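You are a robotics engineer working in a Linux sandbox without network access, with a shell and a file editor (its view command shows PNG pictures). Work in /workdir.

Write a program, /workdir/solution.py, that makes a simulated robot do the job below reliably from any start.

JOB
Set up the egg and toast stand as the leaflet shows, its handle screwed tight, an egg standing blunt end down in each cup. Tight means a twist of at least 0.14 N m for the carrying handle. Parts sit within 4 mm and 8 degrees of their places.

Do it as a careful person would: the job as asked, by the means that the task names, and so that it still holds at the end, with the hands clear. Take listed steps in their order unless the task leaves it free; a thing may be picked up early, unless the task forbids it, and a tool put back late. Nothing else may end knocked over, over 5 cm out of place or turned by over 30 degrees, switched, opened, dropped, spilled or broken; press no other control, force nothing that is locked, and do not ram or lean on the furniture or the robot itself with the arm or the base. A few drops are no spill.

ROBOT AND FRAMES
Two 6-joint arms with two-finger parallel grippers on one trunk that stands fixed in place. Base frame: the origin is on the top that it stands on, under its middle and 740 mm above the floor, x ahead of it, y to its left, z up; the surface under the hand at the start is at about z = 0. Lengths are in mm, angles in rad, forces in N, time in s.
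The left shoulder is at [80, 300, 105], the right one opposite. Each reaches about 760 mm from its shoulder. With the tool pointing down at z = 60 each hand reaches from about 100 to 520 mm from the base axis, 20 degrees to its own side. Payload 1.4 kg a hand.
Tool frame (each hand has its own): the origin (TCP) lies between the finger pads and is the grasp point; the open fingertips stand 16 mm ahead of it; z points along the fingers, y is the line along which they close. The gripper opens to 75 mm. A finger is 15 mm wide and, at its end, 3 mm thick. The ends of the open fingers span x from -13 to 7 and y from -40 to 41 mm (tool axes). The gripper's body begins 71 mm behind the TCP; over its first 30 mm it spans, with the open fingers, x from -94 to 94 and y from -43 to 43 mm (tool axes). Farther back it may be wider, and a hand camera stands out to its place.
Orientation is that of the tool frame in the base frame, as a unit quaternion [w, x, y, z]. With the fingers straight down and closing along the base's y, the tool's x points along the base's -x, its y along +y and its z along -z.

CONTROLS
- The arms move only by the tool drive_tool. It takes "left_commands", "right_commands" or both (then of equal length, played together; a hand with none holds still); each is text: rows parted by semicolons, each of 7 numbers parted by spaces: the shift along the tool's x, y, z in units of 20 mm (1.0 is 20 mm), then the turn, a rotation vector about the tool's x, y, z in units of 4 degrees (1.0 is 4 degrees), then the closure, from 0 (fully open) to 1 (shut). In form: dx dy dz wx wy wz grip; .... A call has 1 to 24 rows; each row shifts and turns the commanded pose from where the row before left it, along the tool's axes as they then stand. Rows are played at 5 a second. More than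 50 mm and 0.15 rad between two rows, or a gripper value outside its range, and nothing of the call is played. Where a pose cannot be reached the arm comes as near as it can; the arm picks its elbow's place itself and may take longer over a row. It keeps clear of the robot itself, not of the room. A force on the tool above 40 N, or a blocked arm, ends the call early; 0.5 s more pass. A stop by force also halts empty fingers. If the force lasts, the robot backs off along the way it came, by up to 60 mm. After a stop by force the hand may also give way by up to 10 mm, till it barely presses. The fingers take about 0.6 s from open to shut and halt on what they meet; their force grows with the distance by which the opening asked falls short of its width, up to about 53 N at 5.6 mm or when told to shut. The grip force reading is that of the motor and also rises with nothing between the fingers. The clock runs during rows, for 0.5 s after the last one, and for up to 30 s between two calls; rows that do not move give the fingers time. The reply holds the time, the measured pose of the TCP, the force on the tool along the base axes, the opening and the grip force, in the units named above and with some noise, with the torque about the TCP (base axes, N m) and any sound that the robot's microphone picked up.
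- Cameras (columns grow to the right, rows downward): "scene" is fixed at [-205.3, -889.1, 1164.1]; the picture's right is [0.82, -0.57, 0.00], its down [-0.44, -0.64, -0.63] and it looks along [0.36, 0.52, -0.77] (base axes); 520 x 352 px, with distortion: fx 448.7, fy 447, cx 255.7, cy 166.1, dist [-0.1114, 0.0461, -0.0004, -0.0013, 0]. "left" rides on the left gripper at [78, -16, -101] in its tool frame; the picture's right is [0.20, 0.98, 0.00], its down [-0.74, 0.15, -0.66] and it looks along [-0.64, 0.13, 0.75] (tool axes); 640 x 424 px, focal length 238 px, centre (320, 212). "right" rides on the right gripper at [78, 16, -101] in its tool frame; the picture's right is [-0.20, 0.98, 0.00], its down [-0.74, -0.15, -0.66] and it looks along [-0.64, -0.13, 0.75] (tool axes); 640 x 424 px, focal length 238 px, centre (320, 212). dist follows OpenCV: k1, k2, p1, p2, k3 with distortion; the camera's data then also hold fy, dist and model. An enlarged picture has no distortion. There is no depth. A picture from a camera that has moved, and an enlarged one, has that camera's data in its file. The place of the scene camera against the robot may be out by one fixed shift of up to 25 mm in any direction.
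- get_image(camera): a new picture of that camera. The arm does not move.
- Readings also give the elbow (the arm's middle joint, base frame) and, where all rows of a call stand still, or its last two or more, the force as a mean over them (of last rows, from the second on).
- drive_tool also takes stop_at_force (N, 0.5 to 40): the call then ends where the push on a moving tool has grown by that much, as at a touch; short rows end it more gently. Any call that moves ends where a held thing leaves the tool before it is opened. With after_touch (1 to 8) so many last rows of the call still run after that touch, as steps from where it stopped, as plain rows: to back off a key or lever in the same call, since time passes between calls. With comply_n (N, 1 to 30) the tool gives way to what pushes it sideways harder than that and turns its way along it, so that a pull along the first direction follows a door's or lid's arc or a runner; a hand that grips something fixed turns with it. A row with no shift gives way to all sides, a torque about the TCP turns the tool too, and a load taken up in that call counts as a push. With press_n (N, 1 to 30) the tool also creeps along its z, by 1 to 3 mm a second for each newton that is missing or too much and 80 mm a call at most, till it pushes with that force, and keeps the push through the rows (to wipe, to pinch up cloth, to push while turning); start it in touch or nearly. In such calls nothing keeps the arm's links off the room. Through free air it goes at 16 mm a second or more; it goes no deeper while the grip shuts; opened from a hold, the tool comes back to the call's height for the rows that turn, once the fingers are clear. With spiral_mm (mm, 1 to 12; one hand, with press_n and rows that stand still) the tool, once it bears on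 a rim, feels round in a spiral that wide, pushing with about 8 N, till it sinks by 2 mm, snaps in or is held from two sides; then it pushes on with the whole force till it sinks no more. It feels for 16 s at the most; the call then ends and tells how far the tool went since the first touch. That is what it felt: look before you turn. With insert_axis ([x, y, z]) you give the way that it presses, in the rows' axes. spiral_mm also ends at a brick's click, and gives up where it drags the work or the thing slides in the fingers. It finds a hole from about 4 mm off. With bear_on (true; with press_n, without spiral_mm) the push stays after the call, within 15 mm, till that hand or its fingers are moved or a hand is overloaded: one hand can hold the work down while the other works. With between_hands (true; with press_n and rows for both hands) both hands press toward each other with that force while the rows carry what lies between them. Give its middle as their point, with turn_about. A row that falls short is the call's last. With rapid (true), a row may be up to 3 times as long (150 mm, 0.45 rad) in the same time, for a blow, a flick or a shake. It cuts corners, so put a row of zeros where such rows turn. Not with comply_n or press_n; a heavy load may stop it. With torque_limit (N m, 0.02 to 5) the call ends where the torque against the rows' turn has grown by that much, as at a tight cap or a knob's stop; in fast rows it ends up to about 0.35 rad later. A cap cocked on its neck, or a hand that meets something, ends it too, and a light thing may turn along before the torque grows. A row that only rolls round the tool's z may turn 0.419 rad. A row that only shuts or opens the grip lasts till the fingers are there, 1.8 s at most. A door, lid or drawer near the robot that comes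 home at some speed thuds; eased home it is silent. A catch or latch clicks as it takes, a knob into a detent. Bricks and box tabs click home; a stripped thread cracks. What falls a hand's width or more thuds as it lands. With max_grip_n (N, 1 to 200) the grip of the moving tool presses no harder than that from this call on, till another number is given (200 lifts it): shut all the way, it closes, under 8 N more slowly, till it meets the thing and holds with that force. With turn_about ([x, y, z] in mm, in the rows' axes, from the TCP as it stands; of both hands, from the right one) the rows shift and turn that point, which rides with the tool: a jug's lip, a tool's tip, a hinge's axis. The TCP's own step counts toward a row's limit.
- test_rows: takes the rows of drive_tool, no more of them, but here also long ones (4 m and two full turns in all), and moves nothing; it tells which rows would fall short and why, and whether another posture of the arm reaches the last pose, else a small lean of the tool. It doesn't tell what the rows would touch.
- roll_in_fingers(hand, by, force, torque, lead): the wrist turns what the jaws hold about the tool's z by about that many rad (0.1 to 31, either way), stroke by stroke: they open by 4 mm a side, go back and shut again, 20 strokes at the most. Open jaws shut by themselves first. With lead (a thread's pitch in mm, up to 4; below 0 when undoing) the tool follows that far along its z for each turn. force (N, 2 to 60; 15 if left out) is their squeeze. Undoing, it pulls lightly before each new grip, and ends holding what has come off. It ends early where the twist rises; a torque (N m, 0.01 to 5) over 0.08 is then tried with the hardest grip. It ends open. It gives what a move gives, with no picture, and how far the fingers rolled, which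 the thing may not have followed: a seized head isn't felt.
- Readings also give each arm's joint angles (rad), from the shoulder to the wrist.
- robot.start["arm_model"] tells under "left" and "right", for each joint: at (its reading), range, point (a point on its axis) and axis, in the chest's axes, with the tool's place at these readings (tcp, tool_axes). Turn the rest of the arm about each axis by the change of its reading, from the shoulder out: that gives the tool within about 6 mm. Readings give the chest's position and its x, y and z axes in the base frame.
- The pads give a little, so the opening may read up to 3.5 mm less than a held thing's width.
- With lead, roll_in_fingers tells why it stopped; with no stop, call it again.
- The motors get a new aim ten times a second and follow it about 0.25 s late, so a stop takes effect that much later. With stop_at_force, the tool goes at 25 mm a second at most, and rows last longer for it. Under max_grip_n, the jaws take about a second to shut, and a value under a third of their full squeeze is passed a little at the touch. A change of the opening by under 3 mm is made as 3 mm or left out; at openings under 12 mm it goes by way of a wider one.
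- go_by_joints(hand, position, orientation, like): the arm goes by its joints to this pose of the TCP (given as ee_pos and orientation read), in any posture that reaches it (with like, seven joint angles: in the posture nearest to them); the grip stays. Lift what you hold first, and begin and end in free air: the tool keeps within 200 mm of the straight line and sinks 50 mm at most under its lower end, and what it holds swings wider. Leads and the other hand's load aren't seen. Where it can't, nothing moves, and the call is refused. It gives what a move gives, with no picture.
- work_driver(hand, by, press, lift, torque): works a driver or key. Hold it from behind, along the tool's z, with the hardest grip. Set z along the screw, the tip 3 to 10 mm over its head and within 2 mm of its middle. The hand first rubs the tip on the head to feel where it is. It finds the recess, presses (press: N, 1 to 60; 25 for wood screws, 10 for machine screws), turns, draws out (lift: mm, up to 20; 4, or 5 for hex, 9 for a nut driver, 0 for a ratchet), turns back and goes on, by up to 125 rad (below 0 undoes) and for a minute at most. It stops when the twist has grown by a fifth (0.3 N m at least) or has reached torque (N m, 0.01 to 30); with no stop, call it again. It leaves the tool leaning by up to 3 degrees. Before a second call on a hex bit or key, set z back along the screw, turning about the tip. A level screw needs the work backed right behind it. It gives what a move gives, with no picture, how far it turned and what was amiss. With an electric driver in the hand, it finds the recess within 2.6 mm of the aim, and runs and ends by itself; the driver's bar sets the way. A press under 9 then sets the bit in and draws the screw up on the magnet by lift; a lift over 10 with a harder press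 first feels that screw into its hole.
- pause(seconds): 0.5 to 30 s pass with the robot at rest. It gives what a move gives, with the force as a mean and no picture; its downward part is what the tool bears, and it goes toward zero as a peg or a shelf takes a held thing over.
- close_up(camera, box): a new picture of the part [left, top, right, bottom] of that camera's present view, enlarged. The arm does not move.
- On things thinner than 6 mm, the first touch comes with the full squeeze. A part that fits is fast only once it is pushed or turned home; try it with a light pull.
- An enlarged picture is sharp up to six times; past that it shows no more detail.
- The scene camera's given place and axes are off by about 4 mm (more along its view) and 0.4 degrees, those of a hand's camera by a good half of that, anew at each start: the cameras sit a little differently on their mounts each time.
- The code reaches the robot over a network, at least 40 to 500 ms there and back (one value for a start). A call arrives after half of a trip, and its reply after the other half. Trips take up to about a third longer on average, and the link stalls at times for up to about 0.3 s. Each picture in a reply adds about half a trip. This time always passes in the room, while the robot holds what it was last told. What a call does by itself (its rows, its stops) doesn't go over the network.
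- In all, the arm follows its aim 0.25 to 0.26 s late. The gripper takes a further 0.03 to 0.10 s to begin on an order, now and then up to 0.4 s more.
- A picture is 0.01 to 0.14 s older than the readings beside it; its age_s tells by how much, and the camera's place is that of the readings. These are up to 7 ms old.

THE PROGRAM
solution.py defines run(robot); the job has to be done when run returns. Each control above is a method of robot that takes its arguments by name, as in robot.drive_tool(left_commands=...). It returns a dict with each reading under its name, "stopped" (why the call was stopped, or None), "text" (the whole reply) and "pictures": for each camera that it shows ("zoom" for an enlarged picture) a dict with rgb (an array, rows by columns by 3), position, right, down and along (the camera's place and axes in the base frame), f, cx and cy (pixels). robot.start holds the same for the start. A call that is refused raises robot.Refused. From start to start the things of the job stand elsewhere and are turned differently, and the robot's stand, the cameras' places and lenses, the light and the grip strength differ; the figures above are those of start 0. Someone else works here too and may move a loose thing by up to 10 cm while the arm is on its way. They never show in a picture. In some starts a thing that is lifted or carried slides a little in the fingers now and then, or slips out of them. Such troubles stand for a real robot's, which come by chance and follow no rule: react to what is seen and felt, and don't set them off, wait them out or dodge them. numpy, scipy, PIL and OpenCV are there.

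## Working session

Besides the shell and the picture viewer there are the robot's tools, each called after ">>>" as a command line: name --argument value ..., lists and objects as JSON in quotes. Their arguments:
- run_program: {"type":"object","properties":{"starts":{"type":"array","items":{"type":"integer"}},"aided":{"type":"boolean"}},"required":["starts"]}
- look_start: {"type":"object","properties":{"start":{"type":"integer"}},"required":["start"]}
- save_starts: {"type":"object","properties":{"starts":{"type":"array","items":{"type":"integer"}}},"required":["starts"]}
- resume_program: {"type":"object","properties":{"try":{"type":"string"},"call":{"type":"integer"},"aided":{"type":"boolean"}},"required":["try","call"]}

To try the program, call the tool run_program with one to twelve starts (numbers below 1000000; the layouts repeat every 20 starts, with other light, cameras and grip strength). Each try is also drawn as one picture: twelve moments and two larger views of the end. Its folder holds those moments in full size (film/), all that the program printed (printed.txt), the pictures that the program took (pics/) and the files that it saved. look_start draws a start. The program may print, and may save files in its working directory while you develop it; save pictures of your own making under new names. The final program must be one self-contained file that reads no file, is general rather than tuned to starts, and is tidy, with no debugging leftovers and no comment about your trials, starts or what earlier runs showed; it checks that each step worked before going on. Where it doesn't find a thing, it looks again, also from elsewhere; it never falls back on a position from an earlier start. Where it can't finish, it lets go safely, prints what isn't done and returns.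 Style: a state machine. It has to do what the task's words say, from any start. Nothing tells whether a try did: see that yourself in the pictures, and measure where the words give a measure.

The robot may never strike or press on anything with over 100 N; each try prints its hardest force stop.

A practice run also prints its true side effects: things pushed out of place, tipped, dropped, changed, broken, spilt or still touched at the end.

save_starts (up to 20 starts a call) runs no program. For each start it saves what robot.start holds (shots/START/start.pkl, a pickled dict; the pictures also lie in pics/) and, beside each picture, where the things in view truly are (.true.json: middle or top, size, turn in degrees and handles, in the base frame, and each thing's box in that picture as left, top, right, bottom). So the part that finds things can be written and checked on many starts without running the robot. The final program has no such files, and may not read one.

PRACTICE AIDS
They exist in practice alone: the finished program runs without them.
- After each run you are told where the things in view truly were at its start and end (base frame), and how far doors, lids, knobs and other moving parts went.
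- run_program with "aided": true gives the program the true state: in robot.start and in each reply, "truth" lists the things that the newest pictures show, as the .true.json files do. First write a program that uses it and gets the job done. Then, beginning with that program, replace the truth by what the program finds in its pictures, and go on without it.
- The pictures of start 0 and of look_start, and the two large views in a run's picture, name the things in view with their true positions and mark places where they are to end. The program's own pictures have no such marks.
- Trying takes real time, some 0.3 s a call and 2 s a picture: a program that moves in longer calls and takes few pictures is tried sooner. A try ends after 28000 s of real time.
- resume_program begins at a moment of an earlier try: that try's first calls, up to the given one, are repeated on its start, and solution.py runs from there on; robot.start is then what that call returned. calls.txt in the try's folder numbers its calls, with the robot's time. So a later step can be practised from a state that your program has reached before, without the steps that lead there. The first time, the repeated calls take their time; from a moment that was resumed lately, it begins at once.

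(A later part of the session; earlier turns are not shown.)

>>> run_program --starts '[2,13]' --aided true

```text
start 2: the program ran to its end; ended at 208 s after 152 calls; force stops 0; side effects: cr egg1 is still touched; picture: runs/015_start2/film.png
truly, at the start (base frame, mm): cruet base middle [298.0, -197.0, 17.0], turned -164.0 degrees; toast hoop middle [361.0, 213.0, 47.0], turned -92.0 degrees; egg cup middle [193.0, -391.0, 25.0], turned -87.0 degrees; boiled egg middle [383.0, -384.0, 31.0], turned -87.0 degrees; egg spoon middle [188.0, 214.0, 57.0], turned -92.0 degrees; toast hoop middle [359.0, 168.0, 47.0], turned -92.0 degrees; egg cup middle [198.0, -474.0, 25.0], turned -87.0 degrees; boiled egg middle [305.0, -388.0, 31.0], turned -87.0 degrees; egg spoon middle [186.0, 154.0, 57.0], turned -92.0 degrees; toast hoop middle [358.0, 123.0, 47.0], turned -92.0 degrees; egg cup middle [211.0, -588.0, 25.0], turned 104.0 degrees; boiled egg middle [388.0, -464.0, 31.0], turned -87.0 degrees; egg spoon middle [184.0, 94.0, 57.0], turned -92.0 degrees; toast hoop middle [356.0, 78.0, 47.0], turned -92.0 degrees; egg cup middle [276.0, -549.0, 25.0], turned 5.0 degrees; boiled egg middle [310.0, -468.0, 31.0], turned -87.0 degrees
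truly, at the end (base frame, mm): cruet base middle [298.0, -197.0, 17.0], turned -164.0 degrees; toast hoop middle [361.0, 213.0, 47.0], turned -92.0 degrees; egg cup middle [376.0, -134.0, 29.0], turned 4.0 degrees; boiled egg middle [383.0, -384.0, 31.0], turned -87.0 degrees; egg spoon middle [188.0, 214.0, 57.0], turned -92.0 degrees; toast hoop middle [359.0, 168.0, 47.0], turned -92.0 degrees; egg cup middle [398.0, -211.0, 29.0], turned -41.0 degrees; boiled egg middle [376.0, -129.0, 89.0], turned -42.0 degrees; egg spoon middle [186.0, 154.0, 57.0], turned -92.0 degrees; toast hoop middle [358.0, 123.0, 47.0], turned -92.0 degrees; egg cup middle [197.0, -185.0, 29.0], turned -106.0 degrees; boiled egg middle [388.0, -464.0, 31.0], turned -87.0 degrees; egg spoon middle [184.0, 94.0, 57.0], turned -92.0 degrees; toast hoop middle [356.0, 78.0, 47.0], turned -92.0 degrees; egg cup middle [219.0, -261.0, 29.0], turned 65.0 degrees; boiled egg middle [310.0, -468.0, 31.0], turned -87.0 degrees
Setback: the base is not where it was

start 13: the program ran to its end; ended at 218 s after 164 calls; force stops 0; side effects: none; picture: runs/015_start13/film.png
truly, at the start (base frame, mm): cruet base middle [332.0, -233.0, 17.0], turned -14.0 degrees; toast hoop middle [424.0, 168.0, 47.0], turned -94.0 degrees; egg cup middle [265.0, -445.0, 25.0], turned -90.0 degrees; boiled egg middle [455.0, -447.0, 31.0], turned -90.0 degrees; egg spoon middle [252.0, 176.0, 57.0], turned -94.0 degrees; toast hoop middle [421.0, 123.0, 47.0], turned -94.0 degrees; egg cup middle [265.0, -528.0, 25.0], turned -90.0 degrees; boiled egg middle [377.0, -447.0, 31.0], turned -90.0 degrees; egg spoon middle [247.0, 116.0, 57.0], turned -94.0 degrees; toast hoop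 middle [418.0, 78.0, 47.0], turned -94.0 degrees; egg cup middle [257.0, -651.0, 25.0], turned 153.0 degrees; boiled egg middle [455.0, -527.0, 31.0], turned -90.0 degrees; egg spoon middle [243.0, 56.0, 57.0], turned -94.0 degrees; toast hoop middle [414.0, 33.0, 47.0], turned -94.0 degrees; egg cup middle [383.0, -600.0, 25.0], turned 49.0 degrees; boiled egg middle [377.0, -527.0, 31.0], turned -90.0 degrees
truly, at the end (base frame, mm): cruet base middle [332.0, -233.0, 17.0], turned -14.0 degrees; toast hoop middle [424.0, 168.0, 47.0], turned -94.0 degrees; egg cup middle [432.0, -215.0, 29.0], turned -57.0 degrees; boiled egg middle [455.0, -447.0, 31.0], turned -90.0 degrees; egg spoon middle [252.0, 176.0, 57.0], turned -94.0 degrees; toast hoop middle [421.0, 123.0, 47.0], turned -94.0 degrees; egg cup middle [413.0, -293.0, 29.0], turned -43.0 degrees; boiled egg middle [376.0, -447.0, 31.0], turned -89.0 degrees; egg spoon middle [247.0, 116.0, 57.0], turned -94.0 degrees; toast hoop middle [418.0, 78.0, 47.0], turned -94.0 degrees; egg cup middle [250.0, -173.0, 29.0], turned -115.0 degrees; boiled egg middle [455.0, -527.0, 31.0], turned -90.0 degrees; egg spoon middle [243.0, 56.0, 57.0], turned -94.0 degrees; toast hoop middle [414.0, 33.0, 47.0], turned -94.0 degrees; egg cup middle [232.0, -250.0, 29.0], turned -172.0 degrees; boiled egg middle [377.0, -527.0, 31.0], turned -90.0 degrees
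Setback: the right arm was stopped: stopped in row 6 (right hand): the held thing left the tool; the commanded pose is now the measured one
```

```bash
cd /workdir && for s in 2 13; do grep -E "PLAN|gripped|hover|tap|home|SEATED|SETBACK|real|!" runs/015_start$s/log.txt | sed -E 's/ +/ /g' | cut -c1-110; tail -9 runs/015_start$s/log.txt | head -5| cut -c1-150; done
```

```text
8 18s PLAN salt pot right 27.40 10 [-0.7 0.7 50.9] to [0.0 -54.0] False [1.57]
14 35s gripped salt pot 27.00 [-0.87 -0.06 -1.77]
23 46s hover [0.3 0.8 21.2] [-4.4 5.7 11.0]
24 49s tap [-0.4 -0.5 11.2] [-0.5 8.0 -0.8] [0.20 0.90 0.40]
25 50s home [-0.81 -0.43 2.73] [1.3 9.0 -0.9] [0.4 1.4 3.9]
26 52s home [-0.47 -0.22 2.73] [-2.59 -0.28 -0.33] [1.60 0.90 2.90]
27 53s home [0.35 0.63 2.44] [-2.7 -0.1 3.0] [1.4 0.2 8.1]
28 54s home [-0.64 -0.16 2.44] [-2.55 -0.31 -1.09] [1.5 2.4 10.5]
33 57s SEATED salt pot True [0.72 0.49 2.70] 0.23 0.85
33 57s PLAN cup right 44.50 0 [0.0 0.0 41.0] to [-93.0 -40.0] False [3.5]
40 68s gripped cup 44.70 [-0.48 0.71 -0.56]
49 79s hover [1.1 0.6 20.6] [-0.83 2.96 2.15]
57 88s hover [-0.7 0.1 21.0] [2.0 3.5 -0.3]
58 91s tap [0.2 0.3 9.5] [2.09 2.57 -0.76] [1.10 -0.30 0.10]
59 92s home [-0.82 -0.44 2.13] [4.1 3.1 -0.9] [2.1 1.5 5.9]
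60 93s home [0.31 0.02 2.44] [-1.25 -0.35 -0.46] [2.9 2.1 3.2]
61 94s home [-1.18 -0.22 1.86] [-0.3 4.0 -1.0] [1.7 0.6 7.1]
62 96s home [0.82 0.47 1.96] [-1.73 1.52 1.33] [3.2 1.7 8.3]
67 99s SEATED cup True [-0.44 0.57 2.02] 1.94 -0.54
67 99s PLAN cup right 44.50 0 [0.0 0.0 41.0] to [-93.0 40.0] False [3.6]
73 108s gripped cup 44.20 [0.18 0.21 -0.38]
84 121s hover [-0.4 0.2 19.2] [-7.0 7.6 7.4]
85 124s tap [-0.7 -0.9 13.2] [-3.6 5.8 -1.7] [-0.70 0.90 0.50]
86 125s home [-0.38 -0.58 1.02] [-3.6 3.0 2.1] [0.8 0.5 4.2]
91 129s SEATED cup True [0.86 -0.08 1.41] 0.92 0.27
91 129s PLAN cup right 44.50 0 [0.0 0.0 41.0] to [93.0 -40.0] False [3.3]
96 138s gripped cup 44.90 [-0.77 -1.06 0.31]
107 154s hover [-0.2 0.5 21.2] [-3.6 5.6 2.8]
108 156s tap [-0.6 0.6 12.2] [1.54 2.33 -0.95] [-0.40 -0.20 0.50]
109 158s home [0.57 0.21 2.37] [1.3 2.3 4.0] [1.8 -1.4 5.1]
110 158s home [-0.38 1.11 1.96] [2.7 3.9 -0.1] [-0.1 0.9 7.9]
111 160s home [0.30 0.53 1.95] [2.6 3.9 1.9] [0.5 0.8 8.3]
112 161s home [-0.54 0.85 1.74] [2.7 3.9 0.3] [0.2 1.8 10.6]
117 164s SEATED cup True [0.28 0.23 2.80] 1.76 0.17
117 164s PLAN cup right 44.50 0 [0.0 0.0 41.0] to [93.0 40.0] False [3.2]
124 174s gripped cup 44.40 [-1.09 -0.25 -1.34]
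134 186s hover [-0.5 -0.4 20.7] [-2.3 1.9 5.8]
135 188s tap [-0.8 0.6 11.5] [-3.1 1.3 1.1] [0.60 -0.70 0.10]
136 190s home [-0.73 0.49 1.71] [-4.7 0.1 1.1] [-0.7 -1.3 5.4]
137 191s home [-0.92 0.29 1.70] [-4.6 0.1 -0.7] [0.2 0.9 7.1]
138 192s home [-1.06 -0.04 1.29] [-3.0 1.3 -0.4] [-1.8 -0.1 10.1]
143 195s SEATED cup True [0.56 -0.21 2.36] 1.28 0.32
143 195s PLAN egg right 40.50 0 [0.0 0.0 33.0] to [-93.0 -40.0] False [7.1]
149 203s gripped egg 41.10 [0.08 -0.94 -1.31]
152 208s SETBACK the base is not where it was
152 208s real 359 s, cpu 25 s
145 198s sight tray right [1.32 1.40 0.44] [-3.0 -3.6 0.2] 0.68 80 #87
145 198s refit egg table [-3.1 -2.6 1.4] [19.1 30.4 -3.1] [1.00] [56] sd [0.38 0.42 0.50] #88
147 201s sight base right [0.40 0.11 -0.07] [-0.59 0.18 -0.96] 0.88 48 #89
147 201s refit egg table [-0.22 -0.39 0.16] [-19.2 -6.5 9.0] [1.00] [57] sd [0.32 0.31 0.32] #90
149 203s gripped egg 41.10 [0.08 -0.94 -1.31]
13 32s PLAN salt pot right 27.40 20 [-2.0 0.5 50.6] to [0.0 -54.0] False [2.40]
22 43s gripped salt pot 27.20 [0.45 0.31 -1.29]
33 57s hover [-0.8 0.6 20.9] [2.0 4.4 1.3]
37 61s hover [0.5 0.2 20.6] [2.3 0.8 3.9]
38 63s tap [0.0 -0.4 11.4] [-3.0 4.8 -0.9] [-0.70 0.60 1.90]
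39 65s home [-0.58 -0.54 2.06] [3.1 5.3 -0.3] [-0.2 1.2 5.6]
40 66s home [-0.42 -0.06 2.49] [-1.9 4.4 2.7] [0.3 -0.7 9.0]
41 67s home [-0.41 -0.61 2.06] [2.39 1.27 -2.68] [-0.3 -0.4 8.8]
42 68s home [-0.14 -0.22 1.98] [-0.28 1.59 0.90] [0.3 0.2 10.7]
47 71s SEATED salt pot True [-0.51 -0.06 2.26] 0.07 -0.26
47 71s PLAN cup right 44.50 0 [0.0 0.0 41.0] to [93.0 40.0] False [3.8]
52 78s gripped cup 43.20 [-0.38 0.58 1.61]
62 89s hover [1.0 0.2 19.7] [-3.7 -1.7 1.5]
67 94s hover [0.3 0.5 19.3] [-0.41 0.98 0.12]
68 97s tap [-0.4 -1.1 13.5] [-1.53 1.67 -0.61] [-1.10 1.00 0.30]
69 98s home [0.87 0.47 1.45] [-1.67 1.36 2.90] [3.0 0.1 6.2]
74 102s SEATED cup True [0.61 0.17 1.69] 1.23 0.92
74 102s PLAN cup right 44.50 0 [0.0 0.0 41.0] to [93.0 -40.0] False [3.8]
80 110s gripped cup 44.20 [0.33 0.18 -1.45]
87 117s hover [1.3 1.0 19.9] [1.6 -2.9 8.7]
93 124s hover [0.2 -0.1 20.4] [-1.32 -1.11 0.12]
94 126s tap [0.0 -0.8 13.3] [1.04 1.22 -2.32] [0.00 -0.10 0.90]
95 128s home [-0.18 0.44 1.60] [0.9 4.0 1.7] [1.1 -0.6 4.6]
96 129s home [-1.27 -0.56 1.29] [5.3 2.7 -2.4] [0.8 -0.7 5.4]
101 132s SEATED cup True [-0.36 -0.72 2.35] 1.34 -0.04
101 132s PLAN cup right 44.50 0 [0.0 0.0 41.0] to [-93.0 40.0] False [3.6]
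106 140s gripped cup 44.50 [-0.61 1.03 -0.57]
115 154s hover [0.9 2.0 20.8] [2.2 0.0 5.7]
120 160s hover [0.1 -0.3 21.4] [-0.99 -1.25 -0.17]
121 162s tap [-0.1 1.3 12.8] [2.25 0.15 0.84] [-0.70 -0.70 1.00]
122 164s home [-0.45 0.83 2.65] [0.13 -0.47 -2.12] [0.4 -0.1 4.3]
123 165s home [0.35 1.05 2.35] [-0.52 1.28 1.30] [-0.3 -0.3 6.6]
124 166s home [-0.18 0.73 2.33] [2.1 -0.1 -3.5] [-0.6 -0.2 6.4]
125 167s home [-0.16 0.94 2.12] [0.16 -0.69 -1.30] [0.5 0.5 9.1]
129 170s SEATED cup True [-0.8 -0.8 3.2] 0.87 -0.55
129 170s PLAN cup right 44.50 0 [0.0 0.0 41.0] to [-93.0 -40.0] False [3.8]
137 183s gripped cup 44.00 [0.55 -0.99 0.65]
147 197s hover [-0.5 -0.4 21.4] [-0.9 9.7 -10.0]
148 199s tap [0.3 0.8 11.1] [4.9 2.5 -3.3] [-0.20 1.20 0.90]
149 201s home [-0.01 0.13 1.95] [4.8 2.5 -3.3] [-0.1 1.0 5.4]
150 202s home [0.05 0.06 1.85] [4.8 2.5 -3.3] [-0.2 -0.5 7.3]
151 203s home [0.13 0.13 1.85] [4.8 2.5 -3.3] [0.8 0.4 8.8]
152 204s home [0.05 0.06 1.75] [4.8 2.5 -3.3] [0.1 1.2 8.5]
157 208s SEATED cup True [0.8 -0.3 3.0] 2.64 -0.41
157 208s PLAN egg right 40.50 8 [-1.1 0.3 32.9] to [93.0 40.0] False [7.6]
162 215s gripped egg 40.20 [1.04 -0.01 1.12]
163 218s ! drive_tool ['stopped in row 6 (right hand): the held thing left the tool; the commanded pose is now
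164 218s SETBACK the right arm was stopped: stopped in row 6 (right hand): the held thing left the tool; the c
164 218s real 376 s, cpu 27 s
157 208s == fetch
159 212s sight tray right [-1.01 0.17 1.36] [-0.63 1.23 -2.40] 0.99 81 #97
159 212s refit egg table [-4.6 -3.9 1.0] [13.7 15.1 9.3] [1.00] [56] sd [0.35 0.38 0.44] #98
161 214s refit egg table [-0.87 -0.97 -0.43] [-5.7 19.4 1.0] [1.00] [58] sd [0.32 0.29 0.30] #99
162 215s gripped egg 40.20 [1.04 -0.01 1.12]
```

```bash
cd /workdir && ls -la . src tools exp && wc -l src/*
```

```text
Resume: RESUME=("12:11",call) in an exp file (call must be a state boundary, "==" lines in log.txt) + resume_program. SKIP=(kinds) skips steps. tools/fits.py run cols width ids draws logged fits; tools/tw.py truth_job(layout); tools/planall.py.
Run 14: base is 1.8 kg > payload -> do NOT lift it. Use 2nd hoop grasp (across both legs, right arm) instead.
.:
total 140
drwxr-xr-x 11 agent agent  4096 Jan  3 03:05 .
drwxr-xr-x 22 root  root   4096 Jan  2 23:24 ..
drwxr-xr-x  2 agent agent  4096 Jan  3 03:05 __pycache__
drwxr-xr-x  2 agent agent  4096 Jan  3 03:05 exp
drwxr-xr-x  2 agent agent  4096 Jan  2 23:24 pics
drwxr-xr-x 21 agent agent  4096 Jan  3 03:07 runs
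drwxr-xr-x 22 agent agent  4096 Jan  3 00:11 shots
-rw-r--r--  1 agent agent 87547 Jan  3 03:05 solution.py
drwxr-xr-x  2 agent agent  4096 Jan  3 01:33 src
drwxr-xr-x  3 agent agent  4096 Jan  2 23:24 start0
drwxr-xr-x  3 agent agent  4096 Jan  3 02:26 tools
drwxr-xr-x  2 agent agent  4096 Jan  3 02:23 v

exp:
total 508
drwxr-xr-x  2 agent agent   4096 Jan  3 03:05 .
drwxr-xr-x 11 agent agent   4096 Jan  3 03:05 ..
-rw-r--r--  1 agent agent 300698 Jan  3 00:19 cal3.pkl
-rw-r--r--  1 agent agent   1050 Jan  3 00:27 cal4.py
-rw-r--r--  1 agent agent  29468 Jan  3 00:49 cal4n.pkl
-rw-r--r--  1 agent agent   4931 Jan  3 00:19 core0.py
-rw-r--r--  1 agent agent   3814 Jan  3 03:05 devhead.py
-rw-r--r--  1 agent agent   1105 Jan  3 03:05 devtail.py
-rw-r--r--  1 agent agent   1945 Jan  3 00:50 dv.py
-rw-r--r--  1 agent agent   1083 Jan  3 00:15 e1.py
-rw-r--r--  1 agent agent   1186 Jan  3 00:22 e2.py
-rw-r--r--  1 agent agent   1527 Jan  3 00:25 e3.py
-rw-r--r--  1 agent agent   1610 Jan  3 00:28 e4.py
-rw-r--r--  1 agent agent   1730 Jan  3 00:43 e5.py
-rw-r--r--  1 agent agent   1585 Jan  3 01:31 e6.py
-rw-r--r--  1 agent agent   2520 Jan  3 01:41 e7.py
-rw-r--r--  1 agent agent   4978 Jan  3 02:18 e8.py
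-rw-r--r--  1 agent agent   9560 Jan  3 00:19 lib0.py
-rw-r--r--  1 agent agent  86442 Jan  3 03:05 sol.py
-rw-r--r--  1 agent agent   4629 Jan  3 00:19 vis0.py
-rw-r--r--  1 agent agent     26 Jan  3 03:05 x.py

src:
total 112
drwxr-xr-x  2 agent agent  4096 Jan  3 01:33 .
drwxr-xr-x 11 agent agent  4096 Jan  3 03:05 ..
-rw-r--r--  1 agent agent  5180 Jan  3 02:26 1_geometry.py
-rw-r--r--  1 agent agent  9705 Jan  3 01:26 2_shapes.py
-rw-r--r--  1 agent agent 13357 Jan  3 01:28 3_vision.py
-rw-r--r--  1 agent agent  4614 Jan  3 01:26 4_calibration.py
-rw-r--r--  1 agent agent 10676 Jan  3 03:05 5_world.py
-rw-r--r--  1 agent agent  7583 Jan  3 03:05 6_motion.py
-rw-r--r--  1 agent agent 10029 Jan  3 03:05 7_eyes.py
-rw-r--r--  1 agent agent 12716 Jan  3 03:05 8_hands.py
-rw-r--r--  1 agent agent  8742 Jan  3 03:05 9_job.py

tools:
total 40
drwxr-xr-x  3 agent agent 4096 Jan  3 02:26 .
drwxr-xr-x 11 agent agent 4096 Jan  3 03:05 ..
drwxr-xr-x  2 agent agent 4096 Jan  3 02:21 __pycache__
-rwxr-xr-x  1 agent agent  322 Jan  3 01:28 build.sh
-rw-r--r--  1 agent agent 1431 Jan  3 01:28 dry.py
-rw-r--r--  1 agent agent 1282 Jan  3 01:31 fits.py
-rw-r--r--  1 agent agent  804 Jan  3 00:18 mont.py
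-rw-r--r--  1 agent agent 1524 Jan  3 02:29 planall.py
-rw-r--r--  1 agent agent 1503 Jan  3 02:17 rp.py
-rw-r--r--  1 agent agent 2202 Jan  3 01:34 tw.py
  162 src/1_geometry.py
  196 src/2_shapes.py
  246 src/3_vision.py
   96 src/4_calibration.py
  244 src/5_world.py
  157 src/6_motion.py
  186 src/7_eyes.py
  245 src/8_hands.py
  193 src/9_job.py
 1725 total
```

```bash
cd /workdir && cat src/8_hands.py
```

```text
# ---------------------------------------------------------------- handling parts

HOVER = 2.5
TIGHT = 0.2     # N m beyond what the running thread takes
TAKING_SLACK, LEAVING_SLACK = 16.0, 8.0


def opening(width, slack):
    return min(width + slack, FULL_GAP)


def headroom(kind, pose, tools):
    """How far the tool must rise for its fingers to be clear of a part."""
    return (placed(pose, kind.shape.bulk) @ [0, 0, 1, 1]).max() + 22 - tools[..., 2, 3]


@dataclass(eq=False)
class Plan:
    """Which hand takes which part, with the tool at which pose in the part's frame."""
    cost: float
    hand: str
    part: Part
    grasp: np.ndarray
    width: float


class Hands:
    """Picks parts up and puts them into their seats."""

    def __init__(self, world, motion, eyes):
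        self.world, self.motion, self.eyes, self.calibration = world, motion, eyes, world.calibration

    def costs(self, hand, part, pose, grasps, gap):
        """How awkward it is to take or leave a part at a pose with each of some grasps; infinite if impossible."""
        obstacles = Obstacles(self.world, hand, ignoring=[part], other_arm=False)
        tools = (pose @ grasps).reshape(-1, 4, 4)
        costs, rise = np.full(len(tools), np.inf), headroom(part.kind, pose, tools)
        path = [self.calibration.joints(hand, raised(tools, rise * share)) for share in (0, 0.25, 0.6, 1)]
        room = np.minimum(joint_room(path[0]), joint_room(path[2]))
        able = np.flatnonzero((room > 0.03) & (joint_room(path[3]) > 0))
        if len(able):
            clear = np.min([obstacles.clearance(q[able], gap) for q in path], axis=0)
            reach = length(tools[able, :3, 3] - ARM_FOOT[hand])
            awkward = (3 * np.exp(-room[able] / 0.05) + 6 * np.exp(-clear / 5) + (reach / 500) ** 2
                       + abs(path[0][able, 4:]) @ [0.6, 0.1])
            costs[able] = np.where(clear > -1, awkward, np.inf)
            DEV["cost"] = room[able], clear, reach  # DEV
        return costs.reshape(grasps.shape[:-2])

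    def plans(self, hand, parts, goal):
        """For each part the best ways of taking it that also suit its goal."""
        kind = parts[0].kind
        for family in kind.grasps:
            grasps = kind.symmetries() @ family.poses[:, None]
            leaving = self.costs(hand, parts[0], goal, grasps, opening(family.width, LEAVING_SLACK))
            leaving = family.costs + 1.5 * leaving.min(1)
            able = np.isfinite(leaving)
            for part in parts if able.any() else []:
                total = leaving[able, None] + self.costs(hand, part, self.world.pose(part), grasps[able],
                                                         opening(family.width, TAKING_SLACK))
                if np.isfinite(total.min()):
                    yield Plan(total.min(), hand, part, grasps[able].reshape(-1, 4, 4)[total.argmin()], family.width)

    def spot(self, hand, part, distance):
        """Looks whether a part is still where it was, and where exactly."""
        view = self.eyes.look(hand)
        self.eyes.orient(view)
        lean = 0.05 if part.frame != "table" or part.kind.name == "egg" else 0.01
        return self.eyes.refit(part, [view], spread([distance, distance, 0.7], lean))

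    def pick(self, plan):
        """Takes a part and lifts it. Tells whether the part was there."""
        world, motion, hand, part = self.world, self.motion, plan.hand, plan.part
        rise = headroom(part.kind, world.pose(part), world.pose(part) @ plan.grasp)
        above = self.calibration.joints(hand, raised(world.pose(part) @ plan.grasp, rise))
        motion.travel(hand, above, gap=opening(plan.width, TAKING_SLACK))
        if not self.spot(hand, part, 4):
            return False
        motion.slide(hand, raised(world.pose(part) @ plan.grasp, rise - 5), world.pose(part) @ plan.grasp)
        if not self.spot(hand, part, 2):
            motion.rise(hand, rise)
            return False
        motion.settle(hand, world.pose(part) @ plan.grasp, 2.0)
        world.vacate(part)
        world.attach(part, hand)
        part.width = plan.width
        motion.close(hand, part.kind.squeeze)
        log("gripped", part.kind.name, world.arms[hand].gap, untwist(part.pose @ plan.grasp)[:3])  # DEV
        self.centre(part)
        self.check_grip(hand)
        motion.rise(hand, 0.6 * rise + 10, stride=7, free=False)
        self.check_grip(hand)
        return True

    def centre(self, part):
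        """The closing fingers bring a part's axis into their middle plane, and a flat part's face too."""
        _, face, axis = part.pose[:3, :3].T
        facing = face * np.sign(face[1]) if part.width < 6 else unit(Y - axis[1] * axis)
        pose = turn(np.cross(facing, Y)) @ part.pose
        part.pose = shift(-pose[1, 3] * Y) @ pose
        part.doubt = self.slip(part, 1.0)

    def slip(self, part, size):
        """The covariance of a part's sliding in the fingers."""
        wobble = 0.06 if part.kind.name == "egg" else 0.015
        return size ** 2 * spread([1.5, 0.6, 1.2], [wobble, 0.05, wobble], inverse(part.pose))

    def check_grip(self, hand):
        part = self.world.held(hand)
        if abs(self.world.arms[hand].gap - part.width) > 2.2 + 0.06 * part.width:
            raise Setback(f"the {part.kind.name} is not in the fingers")

    def gauge(self, hand, seat, slip=0.3):
        """Measures the held part against the base, with each camera that sees the seat."""
        part, world, eyes = self.world.held(hand), self.world, self.eyes
        mouth = world.frame("base") @ seat.pose @ shift(seat.kind.entry * Z)
        around = np.vstack([apply(mouth, box((-45, 45), (-45, 45), [0])), apply(world.pose(part), part.kind.shape.corners)])
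        views = []
        for camera in (hand, OTHER[hand], "scene"):
            if camera == hand or eyes.would_show(camera, part):
                view = eyes.look(camera, around)
                seen = eyes.sight(view, "base")
                if seen:
                    views.append(view)
                elif camera == hand:
                    raise Setback("the base is not where it was")
        if not any(eyes.refit(part, views, part.doubt + self.slip(part, size)) for size in (slip, 3.0)):
            raise Setback(f"the {part.kind.name} does not show in the fingers")

    def aim(self, hand, seat):
        """Of the turns in which the held part fits its seat, the one that suits the arm best."""
        part = self.world.held(hand)
        turns = part.kind.symmetries()
        costs = self.costs(hand, part, self.world.frame("base") @ seat.pose, turns @ inverse(part.pose), part.width)
        if not np.isfinite(costs.min()):
            raise Setback(f"the {part.kind.name} cannot be seated as it is held")
        return seat.pose @ turns[costs.argmin()]

    def tool_for(self, hand, goal, height):
        """The tool's pose that holds the part this high over its goal on the base."""
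        return raised(self.world.frame("base") @ goal @ inverse(self.world.held(hand).pose), height)

    def offset(self, hand, goal):
        """The held part's twist from its goal."""
        return untwist(inverse(self.world.frame("base") @ goal) @ self.world.pose(self.world.held(hand)))

    def miss(self, hand, goal):
        """How far the held part's feet are beside their holes."""
        x = self.offset(hand, goal)
        return math.hypot(x[0], abs(x[1]) + (30 * abs(x[5]) if self.world.held(hand).kind.name == "hoop" else 0))

    def carry(self, hand, seat):
        """Brings the held part over its seat, and gives its goal there."""
        goal = self.aim(hand, seat)
        self.motion.travel(hand, self.calibration.joints(hand, self.tool_for(hand, goal, seat.kind.entry + 14)))
        self.check_grip(hand)
        self.gauge(hand, seat, 1.0)
        return goal

    def line_up(self, hand, goal, height, tolerance):
        """Comes down to a height over the goal till the joints, which move in little jerks, stop near enough."""
        for attempt in range(6):
            self.motion.slide(hand, self.tool_for(hand, goal, height + 5), self.tool_for(hand, goal, height), stride=3)
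            log("  lined", self.offset(hand, goal)[:3], 1000 * self.offset(hand, goal)[3:])  # DEV
            if self.miss(hand, goal) < tolerance * (1 + attempt / 6):
                return

    def insert(self, hand, seat, goal):
        """Lowers the held part into the mouth of its seat, anew where it meets the rim."""
        entry = seat.kind.entry
        for attempt in range(12):
            self.line_up(hand, goal, entry + HOVER, 0.5)
            self.gauge(hand, seat)
            log("hover", self.offset(hand, goal)[:3], 1000 * self.offset(hand, goal)[3:])  # DEV
            if self.miss(hand, goal) > 0.9 + 0.05 * attempt:
                continue
            self.motion.slide(hand, self.tool_for(hand, goal, entry - 6), stride=2, free=False)
            log("tap", self.offset(hand, goal)[:3], 1000 * self.offset(hand, goal)[3:], self.world.arms[hand].force)  # DEV
            if self.offset(hand, goal)[2] < entry - 3:
                return
        raise Setback(f"the {seat.kind.name} does not go in")

    def push_home(self, hand, goal, rest):
        """Slides the held part down its seat till it is no higher than where it should come to rest."""
        for attempt in range(4):
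            self.motion.slide(hand, self.tool_for(hand, goal, rest - 1.5 - 1.5 * attempt), stride=3, free=False)
            log("home", self.offset(hand, goal)[:3], 1000 * self.offset(hand, goal)[3:], self.world.arms[hand].force)  # DEV
            if self.offset(hand, goal)[2] < rest + 1.5:
                return

    def release(self, hand, frame):
        """Lets the held part go."""
        part = self.world.held(hand)
        self.motion.ease(hand)
        self.world.attach(part, frame)
        self.motion.open(hand, opening(part.width, LEAVING_SLACK))

    def withdraw(self, hand, part):
        self.motion.rise(hand, headroom(part.kind, self.world.pose(part), self.world.frame(hand)))

    def examine(self, part, cameras):
        """Measures a part that stands on the base. Tells whether it is there, or None if no camera shows its place."""
        around = apply(self.world.pose(part), np.vstack([box((-50, 50), (-50, 50), [10]), part.kind.shape.corners]))
        views = [self.eyes.look(camera, around) for camera in cameras if self.eyes.would_show(camera, part)]
        views = [view for view in views if self.eyes.sight(view, "base")]
        return self.eyes.refit(part, views, spread([0.6, 0.6, 2.5], 0.04, shift(self.world.sunk(part) * Z)))

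    def wind_back(self, hand, part):
        """Takes the open fingers round the handle's knob to the start of a stroke, and gives that stroke's grasps."""
        world, motion = self.world, self.motion
        upright = world.frame("base") @ shift(part.pose[2, 3] * Z)
        ahead = bearing(upright[:3, 3] - ARM_FOOT[hand]) - yaw_of(upright)
        strokes = turn(Z, ahead + np.arange(1.82, -1.83, -0.14)) @ part.kind.grasps[0].poses[1:, None]
        able = joint_room(self.calibration.joints(hand, upright @ strokes)) > 0.05
        best = np.argmax(able.sum(1) - np.arange(len(able)))
        stroke = strokes[best, able[best]]
        if len(stroke) < 6:
            raise Setback("the handle is too far off to be turned")
        nearest = length(untwist(inverse(world.frame(hand)) @ upright @ stroke)[:, 3:]).argmin()
        motion.open(hand, opening(part.width, TAKING_SLACK))
        motion.follow(hand, self.calibration.joints(hand, upright @ stroke[nearest::-1]))
        return stroke

    def wind_on(self, hand, part, stroke, twists):
        """Turns the handle through a stroke, noting the twists that it takes. Tells whether it has become tight."""
        arm, height = self.world.arms[hand], part.pose[2, 3]
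        tools = self.world.frame("base") @ shift(height * Z) @ stroke
        self.motion.settle(hand, tools[0], 2.0)
        self.motion.close(hand, part.kind.squeeze)
        if abs(arm.gap - part.width) > 3:
            raise Setback("the handle is not in the fingers")
        path = self.calibration.joints(hand, raised(tools[1:], -2.5))
        stiff = 0
        while len(path) and stiff < 2:
            rows = 1 if stiff else 3 if height < 2 else 9
            self.motion.follow(hand, path[:rows], free=False)
            path = path[rows:]
            running = np.median(twists) if len(twists) > 3 else 0.12
            stiff = stiff + 1 if arm.torque[2] - running > TIGHT else 0
            twists.append(arm.torque[2])
        log("stroke", height, np.array(twists[-9:]))  # DEV
        self.motion.ease(hand)
        return stiff == 2
```

```bash
cd /workdir && cat src/9_job.py
```

```text
# ---------------------------------------------------------------- the job

LOOSE = {"handle": "rack", "egg": "tray", "cup": "tray", "salt pot": "tray"}
TRAY_AREAS = {"rack": (120, 500, -150, 330), "tray": (120, 500, -750, -300)}
MOST_TRIES, MOST_SETBACKS = 6, 40


class Job:
    """The state machine. Each state is a method that returns the next one."""

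    def __init__(self, robot):
        self.robot, self.world = robot, World(robot.start)
        self.motion, self.eyes = Motion(robot, self.world), Eyes(robot, self.world)
        self.hands = Hands(self.world, self.motion, self.eyes)
        self.plan = self.seat = None
        self.staging, self.twists = False, []

    def run(self):
        state, setbacks = self.find_trays, 0
        state = dev_begin(self) or state  # DEV
        while state:
            log("==", state.__name__)  # DEV
            dev_state(self, state)  # DEV
            try:
                state = state()
            except (Setback, self.robot.Refused) as setback:
                print(f"Setback: {setback}")
                log("SETBACK", setback)  # DEV
                setbacks += 1
                state = self.recover if setbacks < MOST_SETBACKS else None

    # ---- helpers

    def missing(self, name):
        wanted = sum(seat.kind.name == name for seat in self.world.seats)
        return wanted - sum(part.kind.name == name for part in self.world.parts)

    def harvest(self, view):
        """Notes the missing parts that a view shows."""
        for name, home in LOOSE.items():
            if self.missing(name):
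                fits = self.eyes.find_standing(view, KINDS[name], square(self.world.frame(home)[:3, 3], 380))
                self.world.parts += [Part(KINDS[name], "table", fit.pose) for fit in fits[:self.missing(name)]]

    def view_from(self, hand, target, distance, side=Z, roll=None):
        for q in self.eyes.viewpoints(hand, target, distance, side, roll):
            self.motion.travel(hand, q)
        view = self.eyes.look(hand)
        self.eyes.orient(view)
        return view

    def best_plan(self, parts, seat):
        goal = self.world.frame("base") @ seat.pose
        hands = ["right"] if seat.kind.name == "handle" else SIDE
        return min((plan for hand in hands for plan in self.hands.plans(hand, parts, goal)),
                   key=lambda plan: plan.cost, default=None)

    def options(self, seat, parts):
        """Ways to fill a seat: straight, or for a hoop by way of a free seat in which it can be grasped anew."""
        direct = self.best_plan(parts, seat)
        if direct:
            yield direct.cost, direct, seat
        if seat.kind.name == "hoop" and all(part.frame != "base" for part in parts):
            for stage in self.world.seats:
                if stage.kind is seat.kind and stage is not seat and not stage.part:
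                    first, second = self.best_plan(parts, stage), self.best_plan([Part(seat.kind, "base", stage.pose)], seat)
                    if first and second:
                        yield first.cost + second.cost, first, stage

    # ---- states

    def find_trays(self):
        world, eyes = self.world, self.eyes
        for yaw in (None, 0.0, -0.7, 0.6):
            if yaw is not None:
                self.motion.park("left", min(yaw, 0.0))
                self.motion.park("right", yaw)
            view = eyes.first["scene"] if yaw is None else eyes.look("scene")
            for name in TRAY_AREAS.keys() - world.landmarks:
                eyes.find_landmark(view, name, TRAY_AREAS[name], np.arange(-24, 25, 3) * DEG)
            if world.landmarks >= TRAY_AREAS.keys():
                world.parts = ([Part(KINDS["hoop"], "rack", pose) for pose in RACK_HOOPS]
                               + [Part(KINDS["spoon"], "rack", pose) for pose in RACK_SPOONS])
                return self.find_base
        raise Setback("the trays are not to be seen")

    def find_base(self):
        world, eyes = self.world, self.eyes
        self.motion.park("left")
        between = (world.frame("rack")[:3, 3] + world.frame("tray")[:3, 3]) / 2
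        faced, views = False, []
        for roll, aside in ((1.3, 0), (0, 0), (-1.3, 0), (0.6, -70), (-0.6, 70), (1.3, -120)):
            target = world.frame("base")[:3, 3] if "base" in world.landmarks else between + aside * X
            view = self.view_from("right", target, 300, Z, roll)
            if "base" in world.landmarks or eyes.find_landmark(view, "base", square(between, 180), np.arange(0, 360, 3) * DEG):
                faced = faced or eyes.face_base(view)
                views.append(view)
            if faced and len(views) >= 3:
                for view in views[::-1]:
                    self.harvest(view)
                return self.find_parts
        world.landmarks.discard("base")
        raise Setback("the base is not to be seen")

    def find_parts(self):
        world, eyes = self.world, self.eyes
        for spot in (None, [-60, 0, 0], [-280, 0, 0], [60, 0, 0], [-60, -150, 0]):
            if spot:
                self.harvest(self.view_from("right", apply(world.frame("tray"), spot), 300))
            for home in {home for name, home in LOOSE.items() if self.missing(name)}:
                view = eyes.look("scene", apply(world.frame(home), box((-300, 190), (-200, 200), (0, 100))))
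                eyes.orient(view)
                self.harvest(view)
            if not any(self.missing(name) for name in LOOSE):
                break
        log("missing", [self.missing(name) for name in LOOSE])  # DEV
        world.surveyed = True
        return self.choose

    def choose(self):
        world = self.world
        open_seats = [seat for seat in world.seats if not seat.done and seat.tries < MOST_TRIES]
        if not open_seats:
            return self.finish
        kind = open_seats[0].kind

        def rank(seat):
            far = length(apply(world.frame("base"), seat.pose[:3, 3]) - ARM_FOOT["right"])
            return abs(seat.pose[0, 3]), -far

        seat = min((seat for seat in open_seats if seat.kind is kind), key=rank)
        seat.tries += 1
        seated = [other.part for other in world.seats if other.done]
        parts = [part for part in world.parts if part.kind is kind and part not in seated]
        parts = [part for part in parts if part.frame == "base"] or parts
        options = list(self.options(seat, parts)) if parts else []
        if not options:
            raise Setback(f"no {kind.name} can be brought to its seat")
        _, self.plan, self.seat = min(options, key=lambda option: option[0])
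        self.staging = self.seat is not seat
        log("PLAN", kind.name, self.plan.hand, self.plan.width, round(180 - tilt_of(self.plan.grasp) / DEG), self.plan.grasp[:3, 3], "to", self.seat.pose[:2, 3], self.staging, np.array([o[0] for o in options]))  # DEV
        return self.fetch

    def fetch(self):
        self.motion.park(OTHER[self.plan.hand])
        if self.hands.pick(self.plan):
            return self.place
        self.world.forget(self.plan.part)
        return self.find_parts

    def place(self):
        hand, seat, hands = self.plan.hand, self.seat, self.hands
        goal = hands.carry(hand, seat)
        hands.insert(hand, seat, goal)
        hands.push_home(hand, goal, 4.0 if seat.kind.name == "handle" else 0.0)
        hands.release(hand, "base")
        seat.part = self.plan.part
        if seat.kind.name == "handle":
            return self.screw
        hands.withdraw(hand, seat.part)
        return self.check

    def screw(self):
        hand, part, hands = self.plan.hand, self.seat.part, self.hands
        for _ in range(14):
            stroke = hands.wind_back(hand, part)
            if not hands.examine(part, [hand]):
                raise Setback("the handle is not on its stud")
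            if hands.wind_on(hand, part, stroke, self.twists):
                self.motion.open(hand, opening(part.width, TAKING_SLACK))
                hands.withdraw(hand, part)
                return self.check
        raise Setback("the handle does not get tight")

    def check(self):
        seat = self.seat
        seen = self.hands.examine(seat.part, [self.plan.hand, "scene"])
        error = inverse(seat.pose) @ seat.part.pose
        log("SEATED", seat.kind.name, seen, error[:3, 3], tilt_of(error) / DEG, wrap(yaw_of(error), 2 * math.pi / seat.kind.turns) / DEG)  # DEV
        seat.done = not self.staging
        return self.choose

    def recover(self):
        return None

    def finish(self):
        for hand in SIDE:
            self.motion.park(hand)
        self.eyes.look("scene", apply(self.world.frame("base"), box((-130, 130), (-90, 90), (0, 115))))


def run(robot):
    Job(robot).run()
```

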